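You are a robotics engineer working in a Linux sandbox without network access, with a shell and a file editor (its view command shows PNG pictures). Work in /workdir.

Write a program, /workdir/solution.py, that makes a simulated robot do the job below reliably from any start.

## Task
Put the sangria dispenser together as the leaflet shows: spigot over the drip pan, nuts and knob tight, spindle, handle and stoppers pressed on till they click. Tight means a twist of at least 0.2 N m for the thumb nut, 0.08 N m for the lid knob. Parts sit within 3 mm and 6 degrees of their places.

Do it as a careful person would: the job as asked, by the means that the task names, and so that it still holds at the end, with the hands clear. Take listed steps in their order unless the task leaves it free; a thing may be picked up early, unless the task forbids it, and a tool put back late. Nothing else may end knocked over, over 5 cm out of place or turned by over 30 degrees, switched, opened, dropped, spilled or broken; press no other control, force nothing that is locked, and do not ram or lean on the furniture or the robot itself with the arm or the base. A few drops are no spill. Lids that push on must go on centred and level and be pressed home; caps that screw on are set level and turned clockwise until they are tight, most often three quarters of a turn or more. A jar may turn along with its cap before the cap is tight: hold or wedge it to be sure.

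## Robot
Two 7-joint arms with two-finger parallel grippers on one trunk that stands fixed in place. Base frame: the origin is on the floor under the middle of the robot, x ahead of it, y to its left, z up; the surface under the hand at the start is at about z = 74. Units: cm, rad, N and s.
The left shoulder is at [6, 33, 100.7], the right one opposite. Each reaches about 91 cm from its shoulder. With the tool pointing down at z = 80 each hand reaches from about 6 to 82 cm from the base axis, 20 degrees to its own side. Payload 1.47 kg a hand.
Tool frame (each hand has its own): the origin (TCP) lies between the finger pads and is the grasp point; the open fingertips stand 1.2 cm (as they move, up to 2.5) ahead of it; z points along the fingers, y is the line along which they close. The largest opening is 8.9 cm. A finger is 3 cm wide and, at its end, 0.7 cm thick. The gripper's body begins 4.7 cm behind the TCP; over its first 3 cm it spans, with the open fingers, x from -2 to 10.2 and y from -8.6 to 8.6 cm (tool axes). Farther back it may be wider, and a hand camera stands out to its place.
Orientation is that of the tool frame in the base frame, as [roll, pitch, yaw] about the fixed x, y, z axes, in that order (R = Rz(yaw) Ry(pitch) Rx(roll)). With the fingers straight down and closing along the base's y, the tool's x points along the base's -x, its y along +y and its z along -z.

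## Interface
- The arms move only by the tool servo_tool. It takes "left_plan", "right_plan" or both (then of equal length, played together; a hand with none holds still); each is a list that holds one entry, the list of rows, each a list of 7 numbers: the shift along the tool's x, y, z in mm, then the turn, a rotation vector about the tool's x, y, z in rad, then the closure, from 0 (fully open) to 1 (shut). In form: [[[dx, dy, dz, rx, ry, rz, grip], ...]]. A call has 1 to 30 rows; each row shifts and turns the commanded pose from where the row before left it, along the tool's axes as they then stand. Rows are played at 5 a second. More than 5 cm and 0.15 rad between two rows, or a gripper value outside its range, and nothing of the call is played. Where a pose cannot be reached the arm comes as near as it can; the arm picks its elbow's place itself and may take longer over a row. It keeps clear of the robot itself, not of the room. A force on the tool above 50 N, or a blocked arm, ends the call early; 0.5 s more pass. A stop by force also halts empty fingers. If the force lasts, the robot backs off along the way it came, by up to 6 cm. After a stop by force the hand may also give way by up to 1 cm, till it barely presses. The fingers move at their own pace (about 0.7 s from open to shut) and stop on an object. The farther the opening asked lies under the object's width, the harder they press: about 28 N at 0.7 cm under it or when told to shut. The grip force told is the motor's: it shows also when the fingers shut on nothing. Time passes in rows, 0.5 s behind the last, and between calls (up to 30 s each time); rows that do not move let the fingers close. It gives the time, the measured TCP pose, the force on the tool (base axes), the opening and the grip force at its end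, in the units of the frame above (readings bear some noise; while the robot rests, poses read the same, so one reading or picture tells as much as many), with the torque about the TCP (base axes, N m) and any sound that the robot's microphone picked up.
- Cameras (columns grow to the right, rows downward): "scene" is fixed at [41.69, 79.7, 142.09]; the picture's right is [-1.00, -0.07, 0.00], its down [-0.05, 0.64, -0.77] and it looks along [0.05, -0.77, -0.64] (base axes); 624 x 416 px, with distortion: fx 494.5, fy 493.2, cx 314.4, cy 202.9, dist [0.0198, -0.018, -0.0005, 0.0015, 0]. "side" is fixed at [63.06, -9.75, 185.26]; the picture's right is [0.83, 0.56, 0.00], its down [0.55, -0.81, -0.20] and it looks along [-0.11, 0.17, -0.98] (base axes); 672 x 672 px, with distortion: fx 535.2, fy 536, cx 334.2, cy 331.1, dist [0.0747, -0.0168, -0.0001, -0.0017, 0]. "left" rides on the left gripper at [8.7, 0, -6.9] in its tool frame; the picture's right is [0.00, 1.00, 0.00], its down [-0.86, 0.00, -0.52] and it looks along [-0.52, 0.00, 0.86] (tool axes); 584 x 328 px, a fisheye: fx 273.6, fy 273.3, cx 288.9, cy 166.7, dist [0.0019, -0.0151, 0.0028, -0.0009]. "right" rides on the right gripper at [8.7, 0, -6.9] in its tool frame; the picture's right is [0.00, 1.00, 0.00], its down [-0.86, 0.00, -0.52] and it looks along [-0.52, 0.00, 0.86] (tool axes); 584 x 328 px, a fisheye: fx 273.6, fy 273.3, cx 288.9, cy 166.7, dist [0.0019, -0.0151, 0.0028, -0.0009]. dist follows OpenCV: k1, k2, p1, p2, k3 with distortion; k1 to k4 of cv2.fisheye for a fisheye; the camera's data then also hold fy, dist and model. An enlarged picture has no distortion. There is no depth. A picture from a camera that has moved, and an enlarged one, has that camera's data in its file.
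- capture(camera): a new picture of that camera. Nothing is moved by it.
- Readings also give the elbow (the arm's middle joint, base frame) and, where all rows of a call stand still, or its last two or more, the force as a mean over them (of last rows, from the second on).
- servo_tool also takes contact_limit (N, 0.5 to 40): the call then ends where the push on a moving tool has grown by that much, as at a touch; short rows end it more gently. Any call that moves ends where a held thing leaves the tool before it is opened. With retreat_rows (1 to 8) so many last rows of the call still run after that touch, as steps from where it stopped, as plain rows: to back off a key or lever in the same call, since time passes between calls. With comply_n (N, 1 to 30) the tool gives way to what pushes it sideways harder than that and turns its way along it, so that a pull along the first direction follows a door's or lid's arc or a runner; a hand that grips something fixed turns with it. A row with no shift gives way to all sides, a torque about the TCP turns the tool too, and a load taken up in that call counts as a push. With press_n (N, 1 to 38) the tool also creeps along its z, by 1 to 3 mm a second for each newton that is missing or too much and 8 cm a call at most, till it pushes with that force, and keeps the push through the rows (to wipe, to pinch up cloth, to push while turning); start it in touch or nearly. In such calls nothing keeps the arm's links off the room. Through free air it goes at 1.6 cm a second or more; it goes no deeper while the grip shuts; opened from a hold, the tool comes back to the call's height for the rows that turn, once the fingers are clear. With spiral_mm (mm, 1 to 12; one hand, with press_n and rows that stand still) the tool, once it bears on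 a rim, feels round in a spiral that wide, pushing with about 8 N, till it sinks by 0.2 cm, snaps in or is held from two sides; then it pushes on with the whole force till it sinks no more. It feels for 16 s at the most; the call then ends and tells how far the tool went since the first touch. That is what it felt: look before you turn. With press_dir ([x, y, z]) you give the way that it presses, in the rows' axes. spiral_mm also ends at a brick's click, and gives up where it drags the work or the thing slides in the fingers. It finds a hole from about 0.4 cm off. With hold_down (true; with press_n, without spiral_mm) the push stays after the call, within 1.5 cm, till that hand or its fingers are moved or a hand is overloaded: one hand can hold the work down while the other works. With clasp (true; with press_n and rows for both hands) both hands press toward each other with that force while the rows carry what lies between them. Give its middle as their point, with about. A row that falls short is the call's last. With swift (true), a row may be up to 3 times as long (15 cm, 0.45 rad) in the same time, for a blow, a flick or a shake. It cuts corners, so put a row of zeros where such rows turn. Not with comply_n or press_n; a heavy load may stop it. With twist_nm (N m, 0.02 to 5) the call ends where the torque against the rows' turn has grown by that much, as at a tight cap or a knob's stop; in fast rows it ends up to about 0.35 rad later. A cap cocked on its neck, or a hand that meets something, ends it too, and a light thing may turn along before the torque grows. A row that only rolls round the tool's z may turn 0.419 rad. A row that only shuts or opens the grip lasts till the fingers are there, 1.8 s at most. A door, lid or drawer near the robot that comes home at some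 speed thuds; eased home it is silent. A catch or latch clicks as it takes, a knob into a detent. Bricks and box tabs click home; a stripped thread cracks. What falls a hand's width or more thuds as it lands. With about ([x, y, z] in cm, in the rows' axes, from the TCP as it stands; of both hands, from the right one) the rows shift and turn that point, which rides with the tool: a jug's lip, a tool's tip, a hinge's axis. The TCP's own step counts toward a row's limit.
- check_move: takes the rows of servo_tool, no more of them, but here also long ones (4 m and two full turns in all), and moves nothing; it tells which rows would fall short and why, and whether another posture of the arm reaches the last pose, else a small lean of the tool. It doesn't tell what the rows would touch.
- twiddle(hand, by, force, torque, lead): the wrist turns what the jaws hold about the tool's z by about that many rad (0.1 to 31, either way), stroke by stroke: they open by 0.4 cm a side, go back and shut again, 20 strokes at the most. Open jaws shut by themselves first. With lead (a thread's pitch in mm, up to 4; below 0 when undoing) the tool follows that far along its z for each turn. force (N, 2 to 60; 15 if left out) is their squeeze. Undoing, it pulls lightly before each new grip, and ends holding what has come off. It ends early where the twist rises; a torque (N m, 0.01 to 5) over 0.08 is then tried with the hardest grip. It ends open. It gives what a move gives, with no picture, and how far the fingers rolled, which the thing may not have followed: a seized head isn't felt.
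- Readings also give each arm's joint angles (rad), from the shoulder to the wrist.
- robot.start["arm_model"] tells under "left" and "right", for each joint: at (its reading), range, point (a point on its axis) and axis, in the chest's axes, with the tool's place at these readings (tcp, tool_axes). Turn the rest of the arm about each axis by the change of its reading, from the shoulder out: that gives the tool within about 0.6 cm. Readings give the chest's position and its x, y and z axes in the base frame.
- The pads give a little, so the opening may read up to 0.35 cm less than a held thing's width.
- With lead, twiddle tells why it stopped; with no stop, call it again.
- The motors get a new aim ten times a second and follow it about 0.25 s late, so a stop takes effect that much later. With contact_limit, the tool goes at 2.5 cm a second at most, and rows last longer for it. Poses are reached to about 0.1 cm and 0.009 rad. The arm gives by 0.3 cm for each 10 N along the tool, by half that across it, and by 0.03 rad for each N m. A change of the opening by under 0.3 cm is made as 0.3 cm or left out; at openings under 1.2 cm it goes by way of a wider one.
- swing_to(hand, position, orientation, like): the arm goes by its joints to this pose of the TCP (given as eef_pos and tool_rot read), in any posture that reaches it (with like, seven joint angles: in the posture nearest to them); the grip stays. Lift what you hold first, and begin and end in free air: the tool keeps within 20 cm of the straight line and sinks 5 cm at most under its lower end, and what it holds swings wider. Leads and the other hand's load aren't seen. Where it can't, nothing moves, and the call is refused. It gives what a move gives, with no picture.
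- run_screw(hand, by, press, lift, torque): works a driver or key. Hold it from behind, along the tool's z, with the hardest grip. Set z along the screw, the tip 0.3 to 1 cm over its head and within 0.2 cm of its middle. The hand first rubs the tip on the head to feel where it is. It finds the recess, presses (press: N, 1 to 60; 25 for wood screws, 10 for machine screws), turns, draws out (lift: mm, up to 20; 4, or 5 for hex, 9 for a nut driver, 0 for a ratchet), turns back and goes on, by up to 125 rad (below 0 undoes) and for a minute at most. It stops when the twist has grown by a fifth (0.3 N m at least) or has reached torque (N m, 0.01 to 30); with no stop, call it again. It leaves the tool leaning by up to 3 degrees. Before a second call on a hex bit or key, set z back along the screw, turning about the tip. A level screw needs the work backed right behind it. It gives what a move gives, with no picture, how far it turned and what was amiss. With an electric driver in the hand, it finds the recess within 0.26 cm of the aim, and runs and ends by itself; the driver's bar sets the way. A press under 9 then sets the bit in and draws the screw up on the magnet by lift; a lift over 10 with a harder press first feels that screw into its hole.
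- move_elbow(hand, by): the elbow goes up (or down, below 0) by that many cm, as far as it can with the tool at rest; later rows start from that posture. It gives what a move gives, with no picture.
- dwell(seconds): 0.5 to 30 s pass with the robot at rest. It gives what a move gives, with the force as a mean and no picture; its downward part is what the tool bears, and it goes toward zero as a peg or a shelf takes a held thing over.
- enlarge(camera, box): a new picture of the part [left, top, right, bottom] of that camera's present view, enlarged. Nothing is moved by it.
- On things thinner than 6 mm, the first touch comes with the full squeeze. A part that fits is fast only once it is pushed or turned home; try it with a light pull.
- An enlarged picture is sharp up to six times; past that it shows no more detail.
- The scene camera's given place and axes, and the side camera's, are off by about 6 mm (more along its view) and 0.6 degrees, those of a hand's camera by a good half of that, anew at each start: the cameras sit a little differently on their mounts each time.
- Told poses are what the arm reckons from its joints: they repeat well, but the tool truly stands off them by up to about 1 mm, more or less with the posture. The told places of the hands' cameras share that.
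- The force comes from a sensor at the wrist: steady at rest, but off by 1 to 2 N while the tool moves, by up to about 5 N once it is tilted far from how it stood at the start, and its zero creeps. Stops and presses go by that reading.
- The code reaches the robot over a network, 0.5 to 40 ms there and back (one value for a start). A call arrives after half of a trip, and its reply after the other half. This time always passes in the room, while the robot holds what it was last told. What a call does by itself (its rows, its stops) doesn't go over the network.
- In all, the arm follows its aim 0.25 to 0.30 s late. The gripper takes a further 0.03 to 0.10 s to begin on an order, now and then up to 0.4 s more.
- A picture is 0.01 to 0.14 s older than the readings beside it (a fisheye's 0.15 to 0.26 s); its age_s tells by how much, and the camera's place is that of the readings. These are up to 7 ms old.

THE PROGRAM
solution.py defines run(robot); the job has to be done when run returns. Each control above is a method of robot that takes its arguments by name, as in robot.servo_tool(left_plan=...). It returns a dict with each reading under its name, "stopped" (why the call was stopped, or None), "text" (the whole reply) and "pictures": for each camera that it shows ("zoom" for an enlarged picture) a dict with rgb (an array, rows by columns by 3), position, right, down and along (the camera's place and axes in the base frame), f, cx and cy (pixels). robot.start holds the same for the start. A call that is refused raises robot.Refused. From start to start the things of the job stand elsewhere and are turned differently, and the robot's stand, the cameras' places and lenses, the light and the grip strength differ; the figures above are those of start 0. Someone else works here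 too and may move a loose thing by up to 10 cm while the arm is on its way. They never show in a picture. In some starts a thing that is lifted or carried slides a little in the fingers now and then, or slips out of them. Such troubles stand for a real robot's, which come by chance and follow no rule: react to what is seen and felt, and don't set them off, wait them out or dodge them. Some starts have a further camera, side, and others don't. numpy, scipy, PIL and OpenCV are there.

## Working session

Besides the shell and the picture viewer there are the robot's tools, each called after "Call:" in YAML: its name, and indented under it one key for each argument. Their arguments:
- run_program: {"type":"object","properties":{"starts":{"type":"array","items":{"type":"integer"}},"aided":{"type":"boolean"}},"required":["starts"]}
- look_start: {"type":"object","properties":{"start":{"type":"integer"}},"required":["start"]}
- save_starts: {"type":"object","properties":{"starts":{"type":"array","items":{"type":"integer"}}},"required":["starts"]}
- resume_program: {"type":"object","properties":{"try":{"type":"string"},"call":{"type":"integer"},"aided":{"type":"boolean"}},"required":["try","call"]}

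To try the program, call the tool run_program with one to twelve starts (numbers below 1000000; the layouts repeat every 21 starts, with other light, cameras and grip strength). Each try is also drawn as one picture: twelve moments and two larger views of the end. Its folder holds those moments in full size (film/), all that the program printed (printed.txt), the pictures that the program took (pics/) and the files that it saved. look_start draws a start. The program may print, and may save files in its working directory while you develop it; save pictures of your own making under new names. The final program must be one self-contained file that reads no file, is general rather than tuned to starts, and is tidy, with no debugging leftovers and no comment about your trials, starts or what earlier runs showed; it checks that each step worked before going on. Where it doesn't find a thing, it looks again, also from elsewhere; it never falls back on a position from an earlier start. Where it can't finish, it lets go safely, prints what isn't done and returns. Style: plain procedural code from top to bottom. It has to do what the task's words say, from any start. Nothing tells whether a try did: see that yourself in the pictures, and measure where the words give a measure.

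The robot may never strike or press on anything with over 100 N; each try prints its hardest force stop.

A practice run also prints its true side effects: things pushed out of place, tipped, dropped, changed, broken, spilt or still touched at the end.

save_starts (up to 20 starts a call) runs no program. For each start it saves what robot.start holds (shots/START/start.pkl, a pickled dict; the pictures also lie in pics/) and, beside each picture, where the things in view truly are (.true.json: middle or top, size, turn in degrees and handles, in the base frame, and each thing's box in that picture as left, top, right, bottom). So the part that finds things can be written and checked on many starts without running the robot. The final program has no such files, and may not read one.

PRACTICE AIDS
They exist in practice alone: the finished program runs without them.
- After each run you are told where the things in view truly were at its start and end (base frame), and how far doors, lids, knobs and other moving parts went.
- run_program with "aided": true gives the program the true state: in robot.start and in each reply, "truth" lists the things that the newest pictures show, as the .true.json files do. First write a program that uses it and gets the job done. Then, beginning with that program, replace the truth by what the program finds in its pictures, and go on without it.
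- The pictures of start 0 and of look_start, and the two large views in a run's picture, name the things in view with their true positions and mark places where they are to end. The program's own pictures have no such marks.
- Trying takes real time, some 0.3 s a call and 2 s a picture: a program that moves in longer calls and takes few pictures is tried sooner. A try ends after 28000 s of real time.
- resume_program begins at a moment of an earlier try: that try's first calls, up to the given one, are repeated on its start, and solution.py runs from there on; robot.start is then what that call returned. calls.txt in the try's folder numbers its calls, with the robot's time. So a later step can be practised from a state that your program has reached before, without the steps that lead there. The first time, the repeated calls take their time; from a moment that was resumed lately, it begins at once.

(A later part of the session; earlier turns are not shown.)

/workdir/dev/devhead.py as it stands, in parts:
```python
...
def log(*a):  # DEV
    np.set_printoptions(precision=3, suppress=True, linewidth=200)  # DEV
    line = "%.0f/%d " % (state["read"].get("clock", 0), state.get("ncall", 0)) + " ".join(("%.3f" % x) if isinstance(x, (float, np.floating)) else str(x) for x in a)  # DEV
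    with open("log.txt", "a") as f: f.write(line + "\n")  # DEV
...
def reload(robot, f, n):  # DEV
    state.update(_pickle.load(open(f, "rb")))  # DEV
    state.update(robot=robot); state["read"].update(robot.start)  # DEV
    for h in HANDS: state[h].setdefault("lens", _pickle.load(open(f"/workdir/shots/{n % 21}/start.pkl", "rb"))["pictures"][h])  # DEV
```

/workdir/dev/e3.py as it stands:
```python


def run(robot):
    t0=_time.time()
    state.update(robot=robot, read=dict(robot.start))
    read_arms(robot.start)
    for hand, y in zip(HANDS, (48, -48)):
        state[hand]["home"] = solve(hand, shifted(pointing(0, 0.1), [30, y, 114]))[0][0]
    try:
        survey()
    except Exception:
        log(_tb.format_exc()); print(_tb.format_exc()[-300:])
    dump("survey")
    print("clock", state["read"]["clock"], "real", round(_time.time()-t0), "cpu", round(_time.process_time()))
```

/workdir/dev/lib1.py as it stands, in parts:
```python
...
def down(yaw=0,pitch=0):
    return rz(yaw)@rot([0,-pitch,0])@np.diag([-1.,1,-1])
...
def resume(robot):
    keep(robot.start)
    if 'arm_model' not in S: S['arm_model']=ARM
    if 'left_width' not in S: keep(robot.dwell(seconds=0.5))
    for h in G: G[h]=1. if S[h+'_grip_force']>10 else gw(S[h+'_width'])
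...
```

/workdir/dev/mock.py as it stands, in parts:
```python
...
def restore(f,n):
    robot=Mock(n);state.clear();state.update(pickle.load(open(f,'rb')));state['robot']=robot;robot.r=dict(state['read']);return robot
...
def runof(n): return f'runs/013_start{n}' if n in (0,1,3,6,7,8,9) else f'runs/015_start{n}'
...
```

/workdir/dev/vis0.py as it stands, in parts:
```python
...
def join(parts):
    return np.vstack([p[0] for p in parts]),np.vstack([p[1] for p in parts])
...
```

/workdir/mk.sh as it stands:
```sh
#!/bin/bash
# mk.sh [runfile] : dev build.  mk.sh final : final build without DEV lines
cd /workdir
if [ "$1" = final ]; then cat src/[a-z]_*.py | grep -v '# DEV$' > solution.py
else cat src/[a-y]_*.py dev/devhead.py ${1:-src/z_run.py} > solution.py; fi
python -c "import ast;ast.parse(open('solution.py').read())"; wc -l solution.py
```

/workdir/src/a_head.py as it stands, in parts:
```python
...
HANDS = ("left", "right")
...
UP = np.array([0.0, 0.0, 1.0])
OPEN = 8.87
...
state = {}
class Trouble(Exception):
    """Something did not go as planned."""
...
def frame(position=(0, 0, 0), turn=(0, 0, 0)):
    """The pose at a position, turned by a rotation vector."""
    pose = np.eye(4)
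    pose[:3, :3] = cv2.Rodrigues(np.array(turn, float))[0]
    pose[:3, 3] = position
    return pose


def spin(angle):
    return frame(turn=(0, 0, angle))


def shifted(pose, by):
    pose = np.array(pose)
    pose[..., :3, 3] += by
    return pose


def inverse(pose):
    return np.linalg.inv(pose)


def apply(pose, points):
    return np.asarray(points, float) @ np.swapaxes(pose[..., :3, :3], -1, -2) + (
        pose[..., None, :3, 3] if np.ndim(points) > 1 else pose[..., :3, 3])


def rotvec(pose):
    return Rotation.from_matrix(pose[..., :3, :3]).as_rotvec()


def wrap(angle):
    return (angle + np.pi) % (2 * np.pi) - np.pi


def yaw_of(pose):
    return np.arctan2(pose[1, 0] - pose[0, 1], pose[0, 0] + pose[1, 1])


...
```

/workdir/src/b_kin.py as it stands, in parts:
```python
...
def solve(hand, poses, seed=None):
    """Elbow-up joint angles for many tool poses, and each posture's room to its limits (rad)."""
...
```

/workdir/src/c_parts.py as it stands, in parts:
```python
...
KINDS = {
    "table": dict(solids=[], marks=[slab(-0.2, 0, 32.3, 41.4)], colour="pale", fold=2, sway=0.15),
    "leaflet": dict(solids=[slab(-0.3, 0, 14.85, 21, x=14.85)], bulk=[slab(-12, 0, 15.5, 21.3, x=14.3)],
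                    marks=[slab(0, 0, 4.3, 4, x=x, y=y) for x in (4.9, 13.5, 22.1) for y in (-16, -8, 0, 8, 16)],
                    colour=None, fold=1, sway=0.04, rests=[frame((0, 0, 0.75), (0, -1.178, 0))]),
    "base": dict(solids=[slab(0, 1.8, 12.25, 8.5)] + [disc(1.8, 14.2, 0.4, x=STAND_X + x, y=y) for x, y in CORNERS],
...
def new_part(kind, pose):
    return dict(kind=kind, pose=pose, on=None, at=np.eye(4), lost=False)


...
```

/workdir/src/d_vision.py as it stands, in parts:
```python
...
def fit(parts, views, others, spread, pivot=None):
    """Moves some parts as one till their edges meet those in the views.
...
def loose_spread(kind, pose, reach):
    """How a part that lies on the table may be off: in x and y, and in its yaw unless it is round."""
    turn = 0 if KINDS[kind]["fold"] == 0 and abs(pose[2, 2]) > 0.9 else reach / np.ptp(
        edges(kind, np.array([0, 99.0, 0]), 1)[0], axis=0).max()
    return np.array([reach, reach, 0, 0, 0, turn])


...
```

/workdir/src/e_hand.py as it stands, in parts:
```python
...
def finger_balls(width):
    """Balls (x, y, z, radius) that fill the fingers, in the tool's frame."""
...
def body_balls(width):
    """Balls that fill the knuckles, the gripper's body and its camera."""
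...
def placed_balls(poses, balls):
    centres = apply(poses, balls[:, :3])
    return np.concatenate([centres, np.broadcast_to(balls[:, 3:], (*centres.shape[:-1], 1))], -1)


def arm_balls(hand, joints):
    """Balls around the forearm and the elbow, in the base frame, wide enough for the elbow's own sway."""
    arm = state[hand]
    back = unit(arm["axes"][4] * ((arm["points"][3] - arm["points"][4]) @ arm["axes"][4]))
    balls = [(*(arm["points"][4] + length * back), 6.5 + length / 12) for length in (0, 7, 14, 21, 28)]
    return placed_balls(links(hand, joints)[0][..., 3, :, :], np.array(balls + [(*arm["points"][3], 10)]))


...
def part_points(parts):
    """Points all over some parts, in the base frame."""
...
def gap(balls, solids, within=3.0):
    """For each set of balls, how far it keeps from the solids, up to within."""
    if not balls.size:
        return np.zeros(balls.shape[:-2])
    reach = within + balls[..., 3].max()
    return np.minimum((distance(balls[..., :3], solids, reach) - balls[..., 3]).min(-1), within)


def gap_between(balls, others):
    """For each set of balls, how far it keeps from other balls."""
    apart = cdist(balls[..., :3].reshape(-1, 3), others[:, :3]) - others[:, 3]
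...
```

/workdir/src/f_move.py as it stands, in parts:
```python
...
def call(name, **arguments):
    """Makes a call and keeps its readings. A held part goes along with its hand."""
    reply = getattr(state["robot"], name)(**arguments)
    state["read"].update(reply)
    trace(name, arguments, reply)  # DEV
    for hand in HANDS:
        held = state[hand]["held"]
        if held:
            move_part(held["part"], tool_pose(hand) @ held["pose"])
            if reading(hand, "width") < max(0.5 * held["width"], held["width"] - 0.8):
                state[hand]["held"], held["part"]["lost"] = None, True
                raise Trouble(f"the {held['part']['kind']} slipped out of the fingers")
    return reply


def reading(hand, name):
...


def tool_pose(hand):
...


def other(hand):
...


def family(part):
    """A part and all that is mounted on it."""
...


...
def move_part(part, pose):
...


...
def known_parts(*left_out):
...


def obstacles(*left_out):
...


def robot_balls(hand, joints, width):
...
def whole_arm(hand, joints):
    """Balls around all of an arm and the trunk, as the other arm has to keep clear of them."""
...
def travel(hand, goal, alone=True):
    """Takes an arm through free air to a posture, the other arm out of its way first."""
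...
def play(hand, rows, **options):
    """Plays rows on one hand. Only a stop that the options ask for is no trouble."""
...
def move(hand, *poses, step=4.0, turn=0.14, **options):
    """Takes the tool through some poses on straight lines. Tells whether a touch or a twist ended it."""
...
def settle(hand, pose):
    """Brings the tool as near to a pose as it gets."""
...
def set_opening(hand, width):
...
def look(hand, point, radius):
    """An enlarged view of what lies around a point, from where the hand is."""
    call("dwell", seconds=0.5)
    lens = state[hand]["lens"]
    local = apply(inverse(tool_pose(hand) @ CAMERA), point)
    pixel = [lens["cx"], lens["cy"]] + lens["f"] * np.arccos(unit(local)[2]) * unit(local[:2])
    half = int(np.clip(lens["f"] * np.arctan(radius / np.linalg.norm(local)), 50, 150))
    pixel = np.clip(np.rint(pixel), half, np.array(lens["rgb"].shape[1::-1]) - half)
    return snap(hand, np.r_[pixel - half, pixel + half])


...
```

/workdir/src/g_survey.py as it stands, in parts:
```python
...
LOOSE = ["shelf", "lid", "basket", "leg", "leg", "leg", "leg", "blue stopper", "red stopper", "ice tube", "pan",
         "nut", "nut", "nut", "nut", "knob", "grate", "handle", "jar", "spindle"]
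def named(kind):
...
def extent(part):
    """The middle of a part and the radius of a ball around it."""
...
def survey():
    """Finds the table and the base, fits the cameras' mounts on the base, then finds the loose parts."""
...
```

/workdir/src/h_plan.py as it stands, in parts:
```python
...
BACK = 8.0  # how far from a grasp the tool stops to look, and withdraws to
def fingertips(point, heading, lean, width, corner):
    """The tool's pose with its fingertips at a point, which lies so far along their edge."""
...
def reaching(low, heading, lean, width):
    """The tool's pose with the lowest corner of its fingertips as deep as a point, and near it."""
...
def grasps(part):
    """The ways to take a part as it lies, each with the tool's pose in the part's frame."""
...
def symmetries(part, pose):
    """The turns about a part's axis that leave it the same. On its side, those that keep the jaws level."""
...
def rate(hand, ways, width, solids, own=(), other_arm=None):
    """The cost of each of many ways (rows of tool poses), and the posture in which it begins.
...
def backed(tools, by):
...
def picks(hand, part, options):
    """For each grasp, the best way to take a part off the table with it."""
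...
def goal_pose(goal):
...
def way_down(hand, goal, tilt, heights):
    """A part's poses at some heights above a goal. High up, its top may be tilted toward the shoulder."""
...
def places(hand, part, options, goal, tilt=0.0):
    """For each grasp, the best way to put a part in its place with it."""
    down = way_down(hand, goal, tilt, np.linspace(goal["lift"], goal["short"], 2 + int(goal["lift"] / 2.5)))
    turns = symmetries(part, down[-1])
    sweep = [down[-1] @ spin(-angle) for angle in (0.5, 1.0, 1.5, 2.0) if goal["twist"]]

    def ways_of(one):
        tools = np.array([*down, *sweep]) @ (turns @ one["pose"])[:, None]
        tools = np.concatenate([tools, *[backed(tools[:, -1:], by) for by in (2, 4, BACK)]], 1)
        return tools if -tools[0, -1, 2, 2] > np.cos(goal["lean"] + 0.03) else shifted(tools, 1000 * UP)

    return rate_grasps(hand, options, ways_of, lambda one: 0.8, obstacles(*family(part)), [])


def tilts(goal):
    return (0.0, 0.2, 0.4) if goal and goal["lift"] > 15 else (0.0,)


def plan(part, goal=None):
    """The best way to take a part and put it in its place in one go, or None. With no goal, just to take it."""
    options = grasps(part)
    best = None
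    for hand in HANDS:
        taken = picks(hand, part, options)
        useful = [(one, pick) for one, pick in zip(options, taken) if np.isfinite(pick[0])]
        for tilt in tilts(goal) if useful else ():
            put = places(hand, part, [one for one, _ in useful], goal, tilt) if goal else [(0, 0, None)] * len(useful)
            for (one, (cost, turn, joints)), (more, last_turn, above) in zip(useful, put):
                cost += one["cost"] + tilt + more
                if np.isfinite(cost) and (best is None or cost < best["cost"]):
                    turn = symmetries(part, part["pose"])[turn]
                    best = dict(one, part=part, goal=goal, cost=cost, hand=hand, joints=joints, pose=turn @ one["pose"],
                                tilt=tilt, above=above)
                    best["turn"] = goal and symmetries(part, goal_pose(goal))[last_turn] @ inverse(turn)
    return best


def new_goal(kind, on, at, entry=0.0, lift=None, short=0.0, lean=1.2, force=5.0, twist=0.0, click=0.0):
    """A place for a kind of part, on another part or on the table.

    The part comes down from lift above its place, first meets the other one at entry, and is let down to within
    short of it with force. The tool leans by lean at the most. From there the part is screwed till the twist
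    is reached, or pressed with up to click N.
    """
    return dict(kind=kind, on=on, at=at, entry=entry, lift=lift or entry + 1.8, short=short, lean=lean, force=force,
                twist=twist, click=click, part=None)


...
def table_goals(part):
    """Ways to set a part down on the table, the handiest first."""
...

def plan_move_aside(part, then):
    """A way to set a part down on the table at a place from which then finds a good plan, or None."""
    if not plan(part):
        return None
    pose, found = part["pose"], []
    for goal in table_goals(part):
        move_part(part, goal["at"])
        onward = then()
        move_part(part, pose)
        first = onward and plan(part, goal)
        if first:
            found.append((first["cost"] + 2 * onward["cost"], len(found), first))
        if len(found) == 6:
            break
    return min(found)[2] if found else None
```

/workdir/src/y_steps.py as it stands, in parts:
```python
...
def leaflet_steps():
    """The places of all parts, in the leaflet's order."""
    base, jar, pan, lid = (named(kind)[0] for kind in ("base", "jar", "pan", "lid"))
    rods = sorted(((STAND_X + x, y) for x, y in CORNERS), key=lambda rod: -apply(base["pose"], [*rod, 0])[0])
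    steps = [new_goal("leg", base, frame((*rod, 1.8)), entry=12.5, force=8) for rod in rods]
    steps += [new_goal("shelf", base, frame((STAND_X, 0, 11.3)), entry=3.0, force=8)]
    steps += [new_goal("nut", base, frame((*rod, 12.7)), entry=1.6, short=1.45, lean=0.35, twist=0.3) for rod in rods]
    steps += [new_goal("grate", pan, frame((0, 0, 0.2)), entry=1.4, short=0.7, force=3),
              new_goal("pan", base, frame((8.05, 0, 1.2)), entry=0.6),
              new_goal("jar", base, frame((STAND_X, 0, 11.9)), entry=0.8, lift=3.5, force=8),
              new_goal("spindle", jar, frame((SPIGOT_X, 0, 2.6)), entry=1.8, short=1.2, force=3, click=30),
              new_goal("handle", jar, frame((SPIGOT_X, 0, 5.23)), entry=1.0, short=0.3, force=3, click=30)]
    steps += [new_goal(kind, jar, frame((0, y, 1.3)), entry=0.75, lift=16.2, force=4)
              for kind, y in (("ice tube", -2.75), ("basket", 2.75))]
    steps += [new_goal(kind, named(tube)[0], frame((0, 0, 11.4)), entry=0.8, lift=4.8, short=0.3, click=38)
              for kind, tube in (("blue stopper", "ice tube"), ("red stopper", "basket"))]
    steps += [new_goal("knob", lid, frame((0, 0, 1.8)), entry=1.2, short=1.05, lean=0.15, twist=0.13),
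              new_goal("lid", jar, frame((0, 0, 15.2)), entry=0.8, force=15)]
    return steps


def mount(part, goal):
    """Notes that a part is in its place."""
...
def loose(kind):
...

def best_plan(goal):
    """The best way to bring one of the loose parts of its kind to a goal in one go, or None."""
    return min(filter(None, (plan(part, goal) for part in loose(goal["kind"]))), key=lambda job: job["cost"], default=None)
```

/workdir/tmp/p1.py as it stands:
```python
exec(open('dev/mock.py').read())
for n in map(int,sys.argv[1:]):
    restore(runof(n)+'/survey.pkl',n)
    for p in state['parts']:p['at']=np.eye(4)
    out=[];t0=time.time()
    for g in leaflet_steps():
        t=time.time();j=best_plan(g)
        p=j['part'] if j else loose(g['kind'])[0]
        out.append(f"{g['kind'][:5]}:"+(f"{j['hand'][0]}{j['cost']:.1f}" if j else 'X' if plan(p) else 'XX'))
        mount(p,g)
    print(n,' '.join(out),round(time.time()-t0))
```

```bash
cd /workdir
python - <<'E'
s=open('src/h_plan.py').read()
a=s.index('def plan_move_aside')
s=s[:a]+'''def plan_move_aside(part, then):
    """A way to set a part down on the table at a place from which then finds a good plan, or None."""
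    if not plan(part):
        return None
    pose, found = part["pose"], []
    for goal in table_goals(part):
        move_part(part, goal["at"])
        onward = then()
        move_part(part, pose)
        first = onward and plan(part, goal)
        if first:
            found.append(dict(first, cost=first["cost"] + 2 * onward["cost"]))
        if len(found) == 5:
            break
    return cheapest(found)
'''
s=s.replace('''def plan(part, goal=None):''','''def cheapest(jobs):
    return min((job for job in jobs if job and np.isfinite(job["cost"])), key=lambda job: job["cost"], default=None)


def placing(hand, part, options, goal):
    """For each grasp, the best way to put a part in its place with it."""
    ways = [[dict(cost=cost + tilt, tilt=tilt, above=joints, turn=symmetries(part, goal_pose(goal))[turn])
             for cost, turn, joints in places(hand, part, options, goal, tilt)]
            for tilt in ((0.0, 0.2, 0.4) if goal["lift"] > 15 else (0.0,))]
    return [min(tilted, key=lambda way: way["cost"]) for tilted in zip(*ways)]


def plan(part, goal=None):''')
a=s.index('    options = grasps(part)\n    best = None');b=s.index('def new_goal')
s=s[:a]+'''    options, jobs = grasps(part), []
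    for hand in HANDS:
        useful = [(one, pick) for one, pick in zip(options, picks(hand, part, options)) if np.isfinite(pick[0])]
        ways = placing(hand, part, [one for one, _ in useful], goal) if goal else [dict(cost=0, turn=np.eye(4))] * len(useful)
        for (one, (cost, turn, joints)), way in zip(useful, ways):
            turn = symmetries(part, part["pose"])[turn]
            jobs.append(dict(one | way, part=part, goal=goal, hand=hand, joints=joints, pose=turn @ one["pose"],
                             turn=way["turn"] @ inverse(turn), cost=cost + one["cost"] + way["cost"]))
    return cheapest(jobs)


'''+s[b:]
a=s.index('def tilts(goal)');b=s.index('def cheapest')
s=s[:a]+s[b:]
open('src/h_plan.py','w').write(s)

s=open('src/f_move.py').read()
s=s.replace('''    state["read"].update(reply)
''','''    state["read"].update(reply)
    state["heard"] += reply["text"].count("heard: snap") + reply["text"].count("heard: click")
''')
s=s.replace('''    """An enlarged view of what lies around a point, from where the hand is."""
    call("dwell", seconds=0.5)
''','''    """An enlarged view of what lies around a point, from where the hand is."""
    if "zoom" not in state["read"].get("pictures", ()):
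        call("dwell", seconds=0.5)
''')
s=s.replace('''    state["read"].update(reply)
''','''    state["read"].update(reply, pictures=reply.get("pictures", {}))
''')
open('src/f_move.py','w').write(s)
s=open('dev/devhead.py').read()
s=s.replace('''    state.update(robot=robot); state["read"].update(robot.start)  # DEV
''','''    state.update(robot=robot); state["read"].update(robot.start); state.setdefault("heard", 0)  # DEV
    for p in state["parts"]: p.setdefault("at", np.eye(4))  # DEV
''')
open('dev/devhead.py','w').write(s)
E
cat > src/i_skills.py <<'E'


# ---------------------------------------------------------------- taking and placing

SEEN = 0.25  # the share of a part's edges that a picture has to show


def look_at(hand, part):
    """Views that show as much of a part as the hand's camera can from where it is."""
    middle, radius = extent(part)
    sideways = radius * tool_pose(hand)[:3, 1]
    return [look(hand, middle + share * sideways, radius + 2) for share in ((0,) if radius < 8.5 else (-0.5, 0.5))]


def refit(part, views, spread, pivot=None):
    """Corrects the pose of a part and of what is on it by some views. Tells whether they show it."""
    pose, quality = fit(family(part), views, known_parts(*family(part)), spread, pivot)
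    log("refit", part["kind"], round(quality, 2), (pose - part["pose"])[:3, 3], rotvec(pose @ inverse(part["pose"])))  # DEV
    if quality > SEEN:
        move_part(part, pose)
    return quality > SEEN


def take(job):
    """Looks at a loose part once more, grips it and lifts it."""
    hand, part = job["hand"], job["part"]
    set_opening(hand, job["width"] + job["spare"])
    travel(hand, job["joints"])
    views = look_at(hand, part)
    part["lost"] = not all(refit(member, views, loose_spread(member["kind"], member["pose"], 0.3))
                           for member in family(part))
    if part["lost"]:
        raise Trouble(f"the {part['kind']} is not where it was")
    top = family(part)[-1]
    tool = top["pose"] @ inverse(top["at"]) @ job["pose"]
    touched = move(hand, backed(tool, 5), backed(tool, 1.2), step=1, contact_limit=4)
    if not touched:
        settle(hand, backed(tool, 1.2))
        touched = move(hand, tool, step=0.3, contact_limit=4)
    if not touched:
        set_opening(hand, 0)
    log("take", part["kind"], hand, touched, reading(hand, "width"), job["width"], (inverse(tool) @ tool_pose(hand))[:3, 3])  # DEV
    if touched or abs(reading(hand, "width") + 0.1 - job["width"]) > 0.4:
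        part["lost"] = True
        set_opening(hand, job["width"] + job["spare"])
        move(hand, backed(tool, BACK))
        raise Trouble(f"the fingers missed the {part['kind']}")
    pose = inverse(tool_pose(hand)) @ part["pose"]
    pose[1, 3] -= apply(pose, job["pose"][:3, 3])[1]
    state[hand]["held"] = dict(part=part, pose=pose, width=float(reading(hand, "width")))
    move(hand, shifted(tool, 4 * UP), step=1)


def aim(hand, goal):
    """Sees how the held part sits in the fingers, and where the part that is to take it stands."""
    held = state[hand]["held"]
    views = look_at(hand, held["part"])
    refit(held["part"], views, [0.25, 0.1, 0.25, 0.02, 0.04, 0.01], tool_pose(hand))
    held["pose"] = inverse(tool_pose(hand)) @ held["part"]["pose"]
    if goal["on"]:
        seat = goal_pose(goal)[:3, 3]
        views.append(look(hand, seat, 12))
        refit(goal["on"], views, [0.2, 0.2, 0, 0, 0, 0.015 * bool(KINDS[goal["on"]["kind"]]["fold"])], frame(seat))


def height_over(part, goal):
    return (part["pose"] - goal_pose(goal))[2, 3]


def push_down(hand, force):
    """The options of a call that pushes straight down."""
    return dict(press_n=force, press_dir=(-UP @ tool_pose(hand)[:3, :3]).tolist())


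def lower(job):
    """Lets the held part down to its goal, feeling for the way in where it catches. Tells whether it got there."""
    hand, part, goal = job["hand"], job["part"], job["goal"]
    heights = [goal["lift"]]
    while heights[-1] > goal["short"] - 0.2:
        heights.append(heights[-1] - (0.15 if min(abs(heights[-1] - goal[at]) for at in ("entry", "short")) < 0.7 else 0.5))
    heights = np.array(heights)
    tools = way_down(hand, goal, job["tilt"], heights) @ job["turn"] @ inverse(state[hand]["held"]["pose"])
    move(hand, tools[0])
    settle(hand, tools[0])
    move(hand, *tools[1:], contact_limit=goal["force"])
    for _ in range(2):
        log("lower", part["kind"], (part["pose"] - goal_pose(goal))[:3, 3], reading(hand, "wrist_force"))  # DEV
        if height_over(part, goal) < goal["short"] + 0.25 or goal["force"] < 4 or not goal["on"]:
            break
        play(hand, np.zeros((3, 6)), spiral_mm=4, **push_down(hand, max(8, goal["force"])))
        rest = height_over(part, goal) - heights[heights < height_over(part, goal)]
        if len(rest) > 4:
            move(hand, *[shifted(tool_pose(hand), -depth * UP) for depth in rest], contact_limit=goal["force"])
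    if height_over(part, goal) < goal["short"] + 0.25:
        return True
    move(hand, *tools[heights > height_over(part, goal) + 0.3][::-3], tools[0])
    return False


def loosen(hand):
    """Opens the fingers a little from what they hold."""
    held, state[hand]["held"] = state[hand]["held"], None
    set_opening(hand, held["width"] + 0.9)
    return held


def put(job):
    """Carries the held part to its goal, screws it on if it has a thread, and lets go."""
    hand, part, goal = job["hand"], job["part"], job["goal"]
    travel(hand, job["above"])
    for _ in range(3):
        aim(hand, goal)
        if lower(job):
            break
    else:
        raise Trouble(f"the {part['kind']} does not go into its place")
    if goal["twist"]:
        screw(hand, goal)
    loosen(hand)
    move(hand, backed(tool_pose(hand), 2), backed(tool_pose(hand), BACK))


def set_down(hand):
    """Puts what a hand holds on a free spot of the table."""
    held = state[hand]["held"]
    for goal in table_goals(held["part"]):
        job = cheapest(placing(hand, held["part"], [dict(pose=inverse(held["pose"]), width=held["width"])], goal))
        if job:
            return put(dict(job, hand=hand, part=held["part"], goal=goal))
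    raise Trouble(f"there is no room to set the {held['part']['kind']} down")


# ---------------------------------------------------------------- screwing and pressing

def around(axis, angle, tool):
    """The tool's pose, turned about an upright axis."""
    return frame(axis) @ spin(angle) @ frame(-axis) @ tool


def free_turn(hand, part, way):
    """How far the hand can go round a part, counterclockwise (1) or clockwise (-1)."""
    joints, other_arm = reading(hand, "joint angles"), whole_arm(other(hand), reading(other(hand), "joint angles"))
    solids, tool = obstacles(*family(part))[1:], tool_pose(hand)
    for angle in np.arange(0.2, 6, 0.2):
        joints, room = solve(hand, around(part["pose"][:3, 3], way * angle, tool), joints)
        balls = robot_balls(hand, joints, reading(hand, "width"))
        if room[0] < 0.06 or abs(joints[0, 6]) > 2.9 or min(gap(balls, solids)[0], gap_between(balls, other_arm)[0]) < 0.05:
            break
    return angle - 0.2


def turn(hand, part, angle, pace, **options):
    """Turns the tool about a part's axis, by pace a row at the most. Tells how far it went, and whether it was stopped."""
    tool = tool_pose(hand)
    upright = tool[2, 2] < -0.999
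    count = int(abs(angle) / min(pace, 0.41 if upright else 0.145)) + 1
    change = inverse(tool) @ around(part["pose"][:3, 3], angle / count, tool)
    row = np.r_[np.zeros(5), -angle / count] if upright else np.r_[10 * change[:3, 3], rotvec(change)]
    stopped = play(hand, [row] * count, **options)["stopped"]
    went = angle / 2 + wrap(rotvec(tool_pose(hand) @ inverse(tool))[2] - angle / 2)
    return abs(went), bool(stopped)


def screw(hand, goal):
    """Screws the held part down, stroke by stroke, till it stays tight."""
    part = state[hand]["held"]["part"]
    for _ in range(40):
        near = height_over(part, goal) < 0.25
        went, stopped = turn(hand, part, -free_turn(hand, part, -1), 0.15 if near else 0.41, twist_nm=goal["twist"],
                             **push_down(hand, 5 if goal["on"]["kind"] == "base" else 12))
        log("stroke", went, stopped, (part["pose"] - goal_pose(goal))[:3, 3], reading(hand, "wrist_force"), reading(hand, "torque"), reading(hand, "width"))  # DEV
        if stopped and went < 0.5 and near:
            return
        held = loosen(hand)
        turn(hand, part, free_turn(hand, part, 1), 0.41)
        set_opening(hand, 0)
        state[hand]["held"] = dict(held, pose=inverse(tool_pose(hand)) @ part["pose"])
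    raise Trouble(f"the {part['kind']} does not get tight")


def touches(hand, points, leans, solids, other_arm=None):
    """Ways to set the shut fingertips on one of some points from above, best first."""
    poses = np.array([reaching(point + UP * (1.5 * 0 + 0), heading, lean, 0) for point in points
                      for heading in np.arange(16) * np.pi / 8 for lean in leans])
    cost, joints = rate(hand, np.stack([shifted(poses, by * UP) for by in (4, 2, 0.5)], 1), 0, solids, other_arm=other_arm)
    cost += 2 * np.arccos(-poses[:, 2, 2])
    return [dict(hand=hand, cost=cost[i], joints=joints[i], pose=poses[i]) for i in np.argsort(cost) if np.isfinite(cost[i])]
E
```

```text
(no output)
```

```bash
cd /workdir && python - <<'E'
s=open('src/i_skills.py').read()
a=s.index('def touches(')
s=s[:a]+'''def touches(hand, points, edge, solids, other_arm=None):
    """Ways to set the shut fingertips on one of some points, best first. Leaning ones use their edge if asked to."""
    poses = np.array([fingertips(point, heading, lean, 0, -1.5 * edge * np.sign(lean)) for point in points
                      for heading in np.arange(16) * np.pi / 8 for lean in (0, 0.1, -0.1, 0.2, -0.2, 0.3, -0.3, 0.45, -0.45)])
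    cost, joints = rate(hand, np.stack([shifted(poses, by * UP) for by in (4, 2, 0)], 1), 0, solids, other_arm=other_arm)
    cost += 2 * np.arccos(np.minimum(-poses[:, 2, 2], 1))
    return [dict(hand=hand, cost=cost[i], joints=joints[i], pose=poses[i]) for i in np.argsort(cost) if np.isfinite(cost[i])]


def top_of(part):
    return apply(part["pose"], [0, 0, KINDS[part["kind"]]["solids"][-1][3]])


def plan_press(part):
    """How a hand is to press a part home and, for the spigot's parts, how the other one keeps the jar from tipping."""
    jar = part["on"] if part["on"]["kind"] == "jar" else None
    pairs = []
    for hand in HANDS:
        for press in touches(hand, [top_of(part)], part["kind"] != "spindle", obstacles(part))[:12:3]:
            if jar:
                rim = apply(jar["pose"], [(5.95 * np.cos(a), 5.95 * np.sin(a), 16.9) for a in np.linspace(1.9, 4.38, 5)])
                hold = cheapest(touches(other(hand), rim, False, obstacles(), whole_arm(hand, press["joints"])))
                press = hold and dict(press, hold=hold, cost=press["cost"] + 0.5 * hold["cost"])
            pairs.append(press)
    if not any(pairs):
        raise Trouble(f"the {part['kind']} is out of reach")
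    return cheapest(pairs)


def descend(hand, depth, force):
    """Goes slowly down till the tool pushes with a force. Tells whether it does."""
    return move(hand, shifted(tool_pose(hand), -depth * UP), step=0.15, contact_limit=force)


def press_home(goal):
    """Presses a part with the shut fingertips till it clicks."""
    part = goal["part"]
    for hand in HANDS:
        set_opening(hand, 0)
    press = plan_press(part)
    hand, hold, top = press["hand"], press.get("hold"), top_of(part)
    if hold:
        travel(hold["hand"], hold["joints"])
    travel(hand, press["joints"], alone=not hold)
    try:
        if hold:
            move(hold["hand"], shifted(hold["pose"], 0.5 * UP))
            descend(hold["hand"], 2, 3)
            play(hold["hand"], np.zeros((8, 6)), hold_down=True, **push_down(hold["hand"], 15))
        pose = shifted(press["pose"], (goal["short"] + 0.6) * UP)
        move(hand, pose)
        settle(hand, pose)
        for share in (0.7, 0.85, 1):
            descend(hand, goal["short"] + 2.5, share * goal["click"])
            log("press", part["kind"], (tool_pose(hand) - press["pose"])[:3, 3], reading(hand, "wrist_force"), state["heard"], goal["heard"])  # DEV
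            move(hand, shifted(press["pose"], 0.8 * UP))
            if state["heard"] > goal["heard"]:
                return
    finally:
        for one in filter(None, (press, hold)):
            move(one["hand"], shifted(one["pose"], 4 * UP))
    raise Trouble(f"the {part['kind']} does not click")
'''
s=s.replace('''    travel(hand, job["above"])
''','''    travel(hand, job["above"])
    goal["heard"] = state["heard"]
''')
open('src/i_skills.py','w').write(s)
s=open('src/y_steps.py').read()
a=s.index('def best_plan')
s=s[:a]+'''def best_plan(goal):
    """The best way to bring one of the loose parts of its kind to a goal in one go, or None."""
    return cheapest(plan(part, goal) for part in loose(goal["kind"]))


def access(goal):
    """The best way to put a part at a goal, if it could be gripped in any way; None if there is none."""
    part = new_part(goal["kind"], np.eye(4))
    options = grasps(part)
    return cheapest(dict(cost=way["cost"] + one["cost"]) for hand in HANDS
                    for one, way in zip(options, placing(hand, part, options, goal)))


def move_neighbour(points, then):
    """A way to move aside a loose part near some points without which then finds a plan, or None."""
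    parts = [part for part in known_parts() if part["on"] is None and part["kind"] in LOOSE]
    for part in sorted(parts, key=lambda part: cdist(part_points([part]), points).min())[:6]:
        pose = part["pose"]
        move_part(part, shifted(pose, -50 * UP))
        helps = then()
        move_part(part, pose)
        job = helps and plan_move_aside(part, then)
        if job:
            return job
    return None


def next_job(goal):
    """The next thing to do for a goal: to put its part there, or first to move that or another part."""
    parts, host = loose(goal["kind"]), goal["on"]
    if not access(goal):
        movable = host["on"] is None and host["kind"] in LOOSE
        parts = [host] if movable else []
        then, places = (lambda: access(goal)), [goal_pose(goal)[:3, 3]]
    else:
        job = best_plan(goal)
        if job:
            return job
        then, places = (lambda: best_plan(goal)), [part["pose"][:3, 3] for part in parts]
    for part in parts:
        job = plan_move_aside(part, then)
        if job:
            return job
    job = move_neighbour(places, then) or parts and move_neighbour(
        [part["pose"][:3, 3] for part in parts], lambda: cheapest(plan(part) for part in parts))
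    if not job:
        raise Trouble(f"there is no way to bring the {goal['kind']} to its place")
    return job


def foresee(steps, kind, question):
    """The answer to a question, asked as things will stand when the turn of a kind of part comes."""
    things = state["parts"] + steps
    saved = [dict(thing) for thing in things]
    for goal in steps:
        if kind in (goal["kind"], goal["on"]["kind"]):
            break
        if goal["part"] is None:
            mount(loose(goal["kind"])[0], goal)
    answer = question()
    for thing, was in zip(things, saved):
        thing.update(was)
    return answer


def early_job(steps):
    """A way to move a part aside now that the growing dispenser would cut off later, or None."""
    for part in [part for part in known_parts() if part["on"] is None and part["kind"] in LOOSE]:
        later = foresee(steps, part["kind"], lambda: plan(part))
        now = (not later or later["cost"] > 1.6) and plan(part)
        if now and (not later or later["cost"] > now["cost"] + 0.7):
            goal = next(goal for goal in steps if goal["kind"] == part["kind"])
            job = plan_move_aside(part, lambda: foresee(steps, part["kind"], lambda: plan(part, goal) or None))
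            if job:
                return job
    return None
'''
open('src/y_steps.py','w').write(s)
E
cat > tmp/p2.py <<'E'
exec(open('dev/mock.py').read())
for n in map(int,sys.argv[1:]):
    restore(runof(n)+'/survey.pkl',n)
    for p in state['parts']:p['at']=np.eye(4)
    out=[];t0=time.time();steps=leaflet_steps();last=None
    try:
      for g in steps:
        if g['kind']!=last and g['kind'] in('leg','shelf','jar'):
            for _ in range(6):
                t=time.time();j=early_job(steps)
                if not j:break
                move_part(j['part'],j['goal']['at']);out.append(f"<{j['part']['kind'][:5]} {j['cost']:.1f} {time.time()-t:.0f}s>")
        last=g['kind']
        for _ in range(5):
            t=time.time();j=next_job(g)
            if j['goal'] is g: mount(j['part'],g);out.append(f"{g['kind'][:4]}:{j['hand'][0]}{j['cost']:.1f}");break
            move_part(j['part'],j['goal']['at']);out.append(f"({j['part']['kind'][:5]} {time.time()-t:.0f}s)")
        if g['click']:
            for h in HANDS: state['read'][h+'_width']=0
            p=plan_press(g['part']);out.append(f"P{np.arccos(min(1,-p['pose'][2,2])):.1f}")
    except Trouble as e: out.append(str(e).upper())
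    print(n,' '.join(out[0:]),round(time.time()-t0),flush=True)
E
(python tmp/p2.py 0 1 2 3 > tmp/o1.txt 2>&1 &) ; timeout 550 python tmp/p2.py 13 10 11 15 > tmp/o2.txt 2>&1; cat tmp/o1.txt tmp/o2.txt
```

```text
0 leg:l0.9 leg:l0.8 leg:l0.8 leg:l0.8 shel:r0.5 nut:r0.6 nut:l0.7 nut:r0.6 nut:r0.7 grat:r1.0 THERE IS NO WAY TO BRING THE PAN TO ITS PLACE 35
1 leg:r1.0 leg:l0.8 leg:l0.7 leg:l0.9 shel:l0.5 nut:l0.9 nut:l0.7 nut:r0.5 nut:r0.7 grat:l0.9 THERE IS NO WAY TO BRING THE PAN TO ITS PLACE 31
2 leg:l1.1 leg:r0.9 leg:l0.8 leg:l0.9 shel:r0.5 THERE IS NO WAY TO BRING THE NUT TO ITS PLACE 20
3 leg:l0.7 leg:r0.7 leg:l0.8 leg:l0.8 shel:r0.5 nut:r0.5 nut:l0.6 nut:l0.9 nut:r1.3 grat:l0.8 THERE IS NO WAY TO BRING THE PAN TO ITS PLACE 42
13 leg:l1.1 leg:r1.0 leg:l0.7 leg:r0.7 shel:r0.5 THERE IS NO WAY TO BRING THE NUT TO ITS PLACE 29
10 leg:l0.8 leg:l0.7 leg:l0.7 leg:l0.9 shel:r0.5 nut:l0.6 nut:l0.6 nut:l0.9 nut:r1.2 (pan 1s) grat:r0.9 THERE IS NO WAY TO BRING THE PAN TO ITS PLACE 43
11 <spind 3.8 6s> leg:r0.7 leg:r0.9 leg:l0.9 leg:l0.7 shel:r0.5 nut:r0.5 nut:r0.5 nut:r0.7 nut:r0.7 (grate 2s) grat:r1.0 THERE IS NO WAY TO BRING THE PAN TO ITS PLACE 44
15 leg:r0.7 leg:r0.8 leg:r1.0 leg:l0.7 shel:r0.5 nut:r0.5 nut:r0.6 nut:r0.7 nut:r1.0 grat:r1.0 THERE IS NO WAY TO BRING THE PAN TO ITS PLACE 26
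```

```bash
cd /workdir && python - <<'E'
s=open('src/y_steps.py').read()
s=s.replace('''    """The best way to put a part at a goal, if it could be gripped in any way; None if there is none."""
    part = new_part(goal["kind"], np.eye(4))
''','''    """The best way to put a part at a goal, wherever it lay; None if there is none."""
    part = loose(goal["kind"])[0]
''')
s=s.replace('short=1.45, lean=0.35','short=1.45, lean=0.5')
open('src/y_steps.py','w').write(s)
s=open('src/h_plan.py').read()
s=s.replace('for angle in (0.5, 1.0, 1.5, 2.0) if','for angle in (0.5, 1.0, 1.5) if')
open('src/h_plan.py','w').write(s)
E
(python tmp/p2.py 0 1 2 3 > tmp/o1.txt 2>&1 &) ; timeout 550 python tmp/p2.py 13 10 11 15 > tmp/o2.txt 2>&1; sleep 10; cat tmp/o1.txt tmp/o2.txt
```

```text
0 leg:l0.9 leg:l0.8 leg:l0.8 leg:l0.8 shel:r0.5 nut:r0.6 nut:l0.7 nut:r0.6 nut:r0.7 grat:r1.0 pan:r1.3 jar:l0.5 spin:r1.2 P0.0 THERE IS NO WAY TO BRING THE HANDLE TO ITS PLACE 40
1 leg:r1.0 leg:l0.8 leg:l0.7 leg:l0.9 shel:l0.5 nut:r0.8 nut:l0.7 nut:r0.5 nut:l0.6 grat:l0.9 pan:r1.3 jar:l0.6 spin:l1.2 P0.0 hand:r1.3 P0.0 ice :l2.2 (baske 18s) bask:l1.9 blue:r1.7 P0.0 red :r1.3 P0.0 (lid 1s) knob:l0.5 lid:l0.7 61
2 leg:l1.1 leg:r0.9 leg:l0.8 leg:l0.9 shel:r0.5 nut:l1.0 nut:r0.8 nut:l0.6 nut:r0.7 THERE IS NO WAY TO BRING THE GRATE TO ITS PLACE 26
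3 leg:l0.7 leg:r0.7 leg:l0.8 leg:l0.8 shel:r0.5 nut:r0.5 nut:l0.6 nut:l0.8 nut:r1.3 grat:l0.8 pan:l1.2 jar:l0.4 spin:r2.1 P0.0 (handl 1s) hand:l1.3 P0.0 ice :r1.5 bask:r1.5 blue:r1.0 P0.0 red :r1.0 P0.0 (knob 5s) knob:r0.7 lid:r0.6 64
13 leg:l1.1 leg:r1.0 leg:l0.7 leg:r0.7 shel:r0.5 nut:l1.2 nut:r0.9 nut:r0.7 nut:r1.1 (grate 1s) grat:r0.9 pan:l1.4 (jar 2s) jar:r0.8 spin:r1.1 P0.0 hand:r1.3 P0.0 THERE IS NO WAY TO BRING THE ICE TUBE TO ITS PLACE 41
10 leg:l0.8 leg:l0.7 leg:l0.7 leg:l0.9 shel:r0.5 nut:l0.6 nut:l0.6 nut:l0.9 nut:r1.2 (pan 1s) grat:r0.9 pan:l1.3 jar:l0.4 (spind 2s) spin:l1.4 P0.0 hand:r1.5 P0.0 ice :r1.4 bask:r1.4 blue:r1.0 P0.0 red :r1.0 P0.0 knob:r0.8 lid:r0.4 60
11 <spind 3.8 6s> leg:r0.7 leg:r0.9 leg:l0.9 leg:l0.7 shel:r0.5 nut:r0.5 nut:r0.5 nut:r0.7 nut:r0.7 (grate 2s) grat:r1.0 pan:l1.3 jar:r0.6 spin:l1.1 P0.0 hand:r1.4 P0.0 ice :r1.6 bask:r1.4 blue:r1.0 P0.0 red :r1.0 P0.0 (lid 3s) knob:l0.5 lid:r0.5 59
15 leg:r0.7 leg:r0.8 leg:r1.0 leg:l0.7 shel:r0.5 nut:r0.5 nut:r0.6 nut:r0.7 nut:r1.0 grat:r1.0 pan:l1.5 jar:r0.7 THERE IS NO WAY TO BRING THE SPINDLE TO ITS PLACE 31
```

```bash
cd /workdir && cat > tmp/p3.py <<'E'
exec(open('dev/mock.py').read())
def why(part):
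    turns = part["pose"] @ symmetries(part, part["pose"])
    for hand in HANDS:
        best=[]
        for one in grasps(part):
            tools = turns @ one["pose"];ways=np.stack([backed(tools, by) for by in (BACK, 4, 2, 0)] + [shifted(tools, 4 * UP)], 1)
            w=min(OPEN,one['width']+one['spare']);S=obstacles(*family(part))
            F=placed_balls(ways,finger_balls(w));f=gap(F,S[1:]).min(1);fl=(F[...,2]-F[...,3]).min((1,2))-74
            B=placed_balls(ways,body_balls(w));b=gap(B,S).min(1)
            q,room=solve(hand,ways[:,3]);a=gap(arm_balls(hand,q),S)
            for i in range(len(ways)):best.append((min(f[i]-.08,fl[i]-.12,b[i]-.2,a[i],room[i]*5-.4),round(float(np.arccos(-ways[i,3,2,2])),2),*np.round([f[i],fl[i],b[i],a[i],room[i]],2).tolist()))
        best.sort(reverse=True);print('  ',hand,[b[1:] for b in best[:3]])
for n,kind in ((0,'handle'),(2,'grate'),(15,'spindle'),(13,'ice tube')):
    restore(runof(n)+'/survey.pkl',n)
    for p in state['parts']:p['at']=np.eye(4)
    steps=leaflet_steps();p=named(kind)[0];print(n,kind,p['pose'][:3,3],p['pose'][:3,2],yaw_of(p['pose']),'base',named('base')[0]['pose'][:2,3],'leaflet',named('leaflet')[0]['pose'][:2,3])
    j=plan(p);print(' now',j and j['cost']);why(p)
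    g=[g for g in steps if g['kind']==kind][0]
    print(' access',foresee(steps,kind,lambda:access(g)))
E
python tmp/p3.py
```

```text
0 handle [67.954  6.699 74.88 ] [ 0.825 -0.563  0.05 ] -0.5988972501806568 base [52.674  0.828] leaflet [78.555 17.92 ]
 now 1.9026620930998512
   left [(0.0, 1.69, 1.07, 0.46, 3.0, 0.56), (0.15, 1.49, 0.85, -0.41, 3.0, 0.76), (0.15, 1.49, 0.85, -0.52, 3.0, 0.14)]
   right [(0.3, 0.81, 0.62, -1.67, 3.0, 0.27), (0.3, 0.81, 0.62, -1.69, 3.0, 0.27), (0.75, -0.8, 0.33, -3.39, 2.05, 0.5)]
 access {'cost': np.float64(0.9054184675891152)}
2 grate [80.182  0.729 74.   ] [0. 0. 1.] -0.23197287871967442 base [62.705 -4.111] leaflet [88.188 13.18 ]
 now None
   left [(0.9, 0.93, 0.49, -4.14, -3.82, -1.0), (0.9, 0.93, 0.49, -4.14, -3.83, -1.0), (0.75, 0.9, 0.54, -2.13, -2.93, -1.0)]
   right [(0.9, 0.33, 0.49, -1.73, 2.36, 0.07), (0.9, 0.33, 0.49, -1.98, 2.36, 0.07), (nan, 0.72, 1.24, -1.05, -0.88, -1.0)]
 access {'cost': np.float64(1.0401888513254058)}
15 spindle [74.047 -6.635 74.72 ] [-0.943  0.221  0.247] 2.91192217419657 base [ 54.791 -17.083] leaflet [78.168  3.028]
 now None
   left [(1.05, -0.31, 0.32, -1.73, 3.0, 0.38), (0.9, -0.31, 0.34, -1.9, 2.83, 0.24), (0.9, -0.31, 0.34, -2.09, 2.83, 0.24)]
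   right [(0.0, 0.96, 1.33, -1.13, 3.0, 0.26), (0.0, 0.96, 1.33, -1.2, 3.0, 0.25), (0.15, 0.17, 1.1, -1.63, 3.0, 0.63)]
 access {'cost': np.float64(0.83361406000716)}
13 ice tube [ 67.577 -23.422  74.   ] [0. 0. 1.] -0.0005000000002908764 base [64.533 -3.276] leaflet [88.563  7.662]
 now 0.22152028039904284
   left [(1.2, 3.0, 8.63, 3.0, 3.0, 0.55), (1.1, 3.0, 8.66, 3.0, 3.0, 0.48), (1.1, 3.0, 8.66, 2.39, 3.0, 0.48)]
   right [(1.2, 3.0, 8.63, 3.0, 3.0, 0.75), (1.2, 3.0, 8.63, 3.0, 3.0, 0.68), (1.1, 3.0, 8.66, 3.0, 3.0, 0.97)]
 access None/workdir/tmp/p3.py:12: RuntimeWarning: invalid value encountered in arccos
  for i in range(len(ways)):best.append((min(f[i]-.08,fl[i]-.12,b[i]-.2,a[i],room[i]*5-.4),round(float(np.arccos(-ways[i,3,2,2])),2),*np.round([f[i],fl[i],b[i],a[i],room[i]],2).tolist()))
```

```bash
cd /workdir && sed -i 's/state.update(robot=robot, read=dict(robot.start))/state.update(robot=robot, read=dict(robot.start), heard=0)/' dev/e3.py && ./mk.sh dev/e3.py
```

```text
1654 solution.py
```

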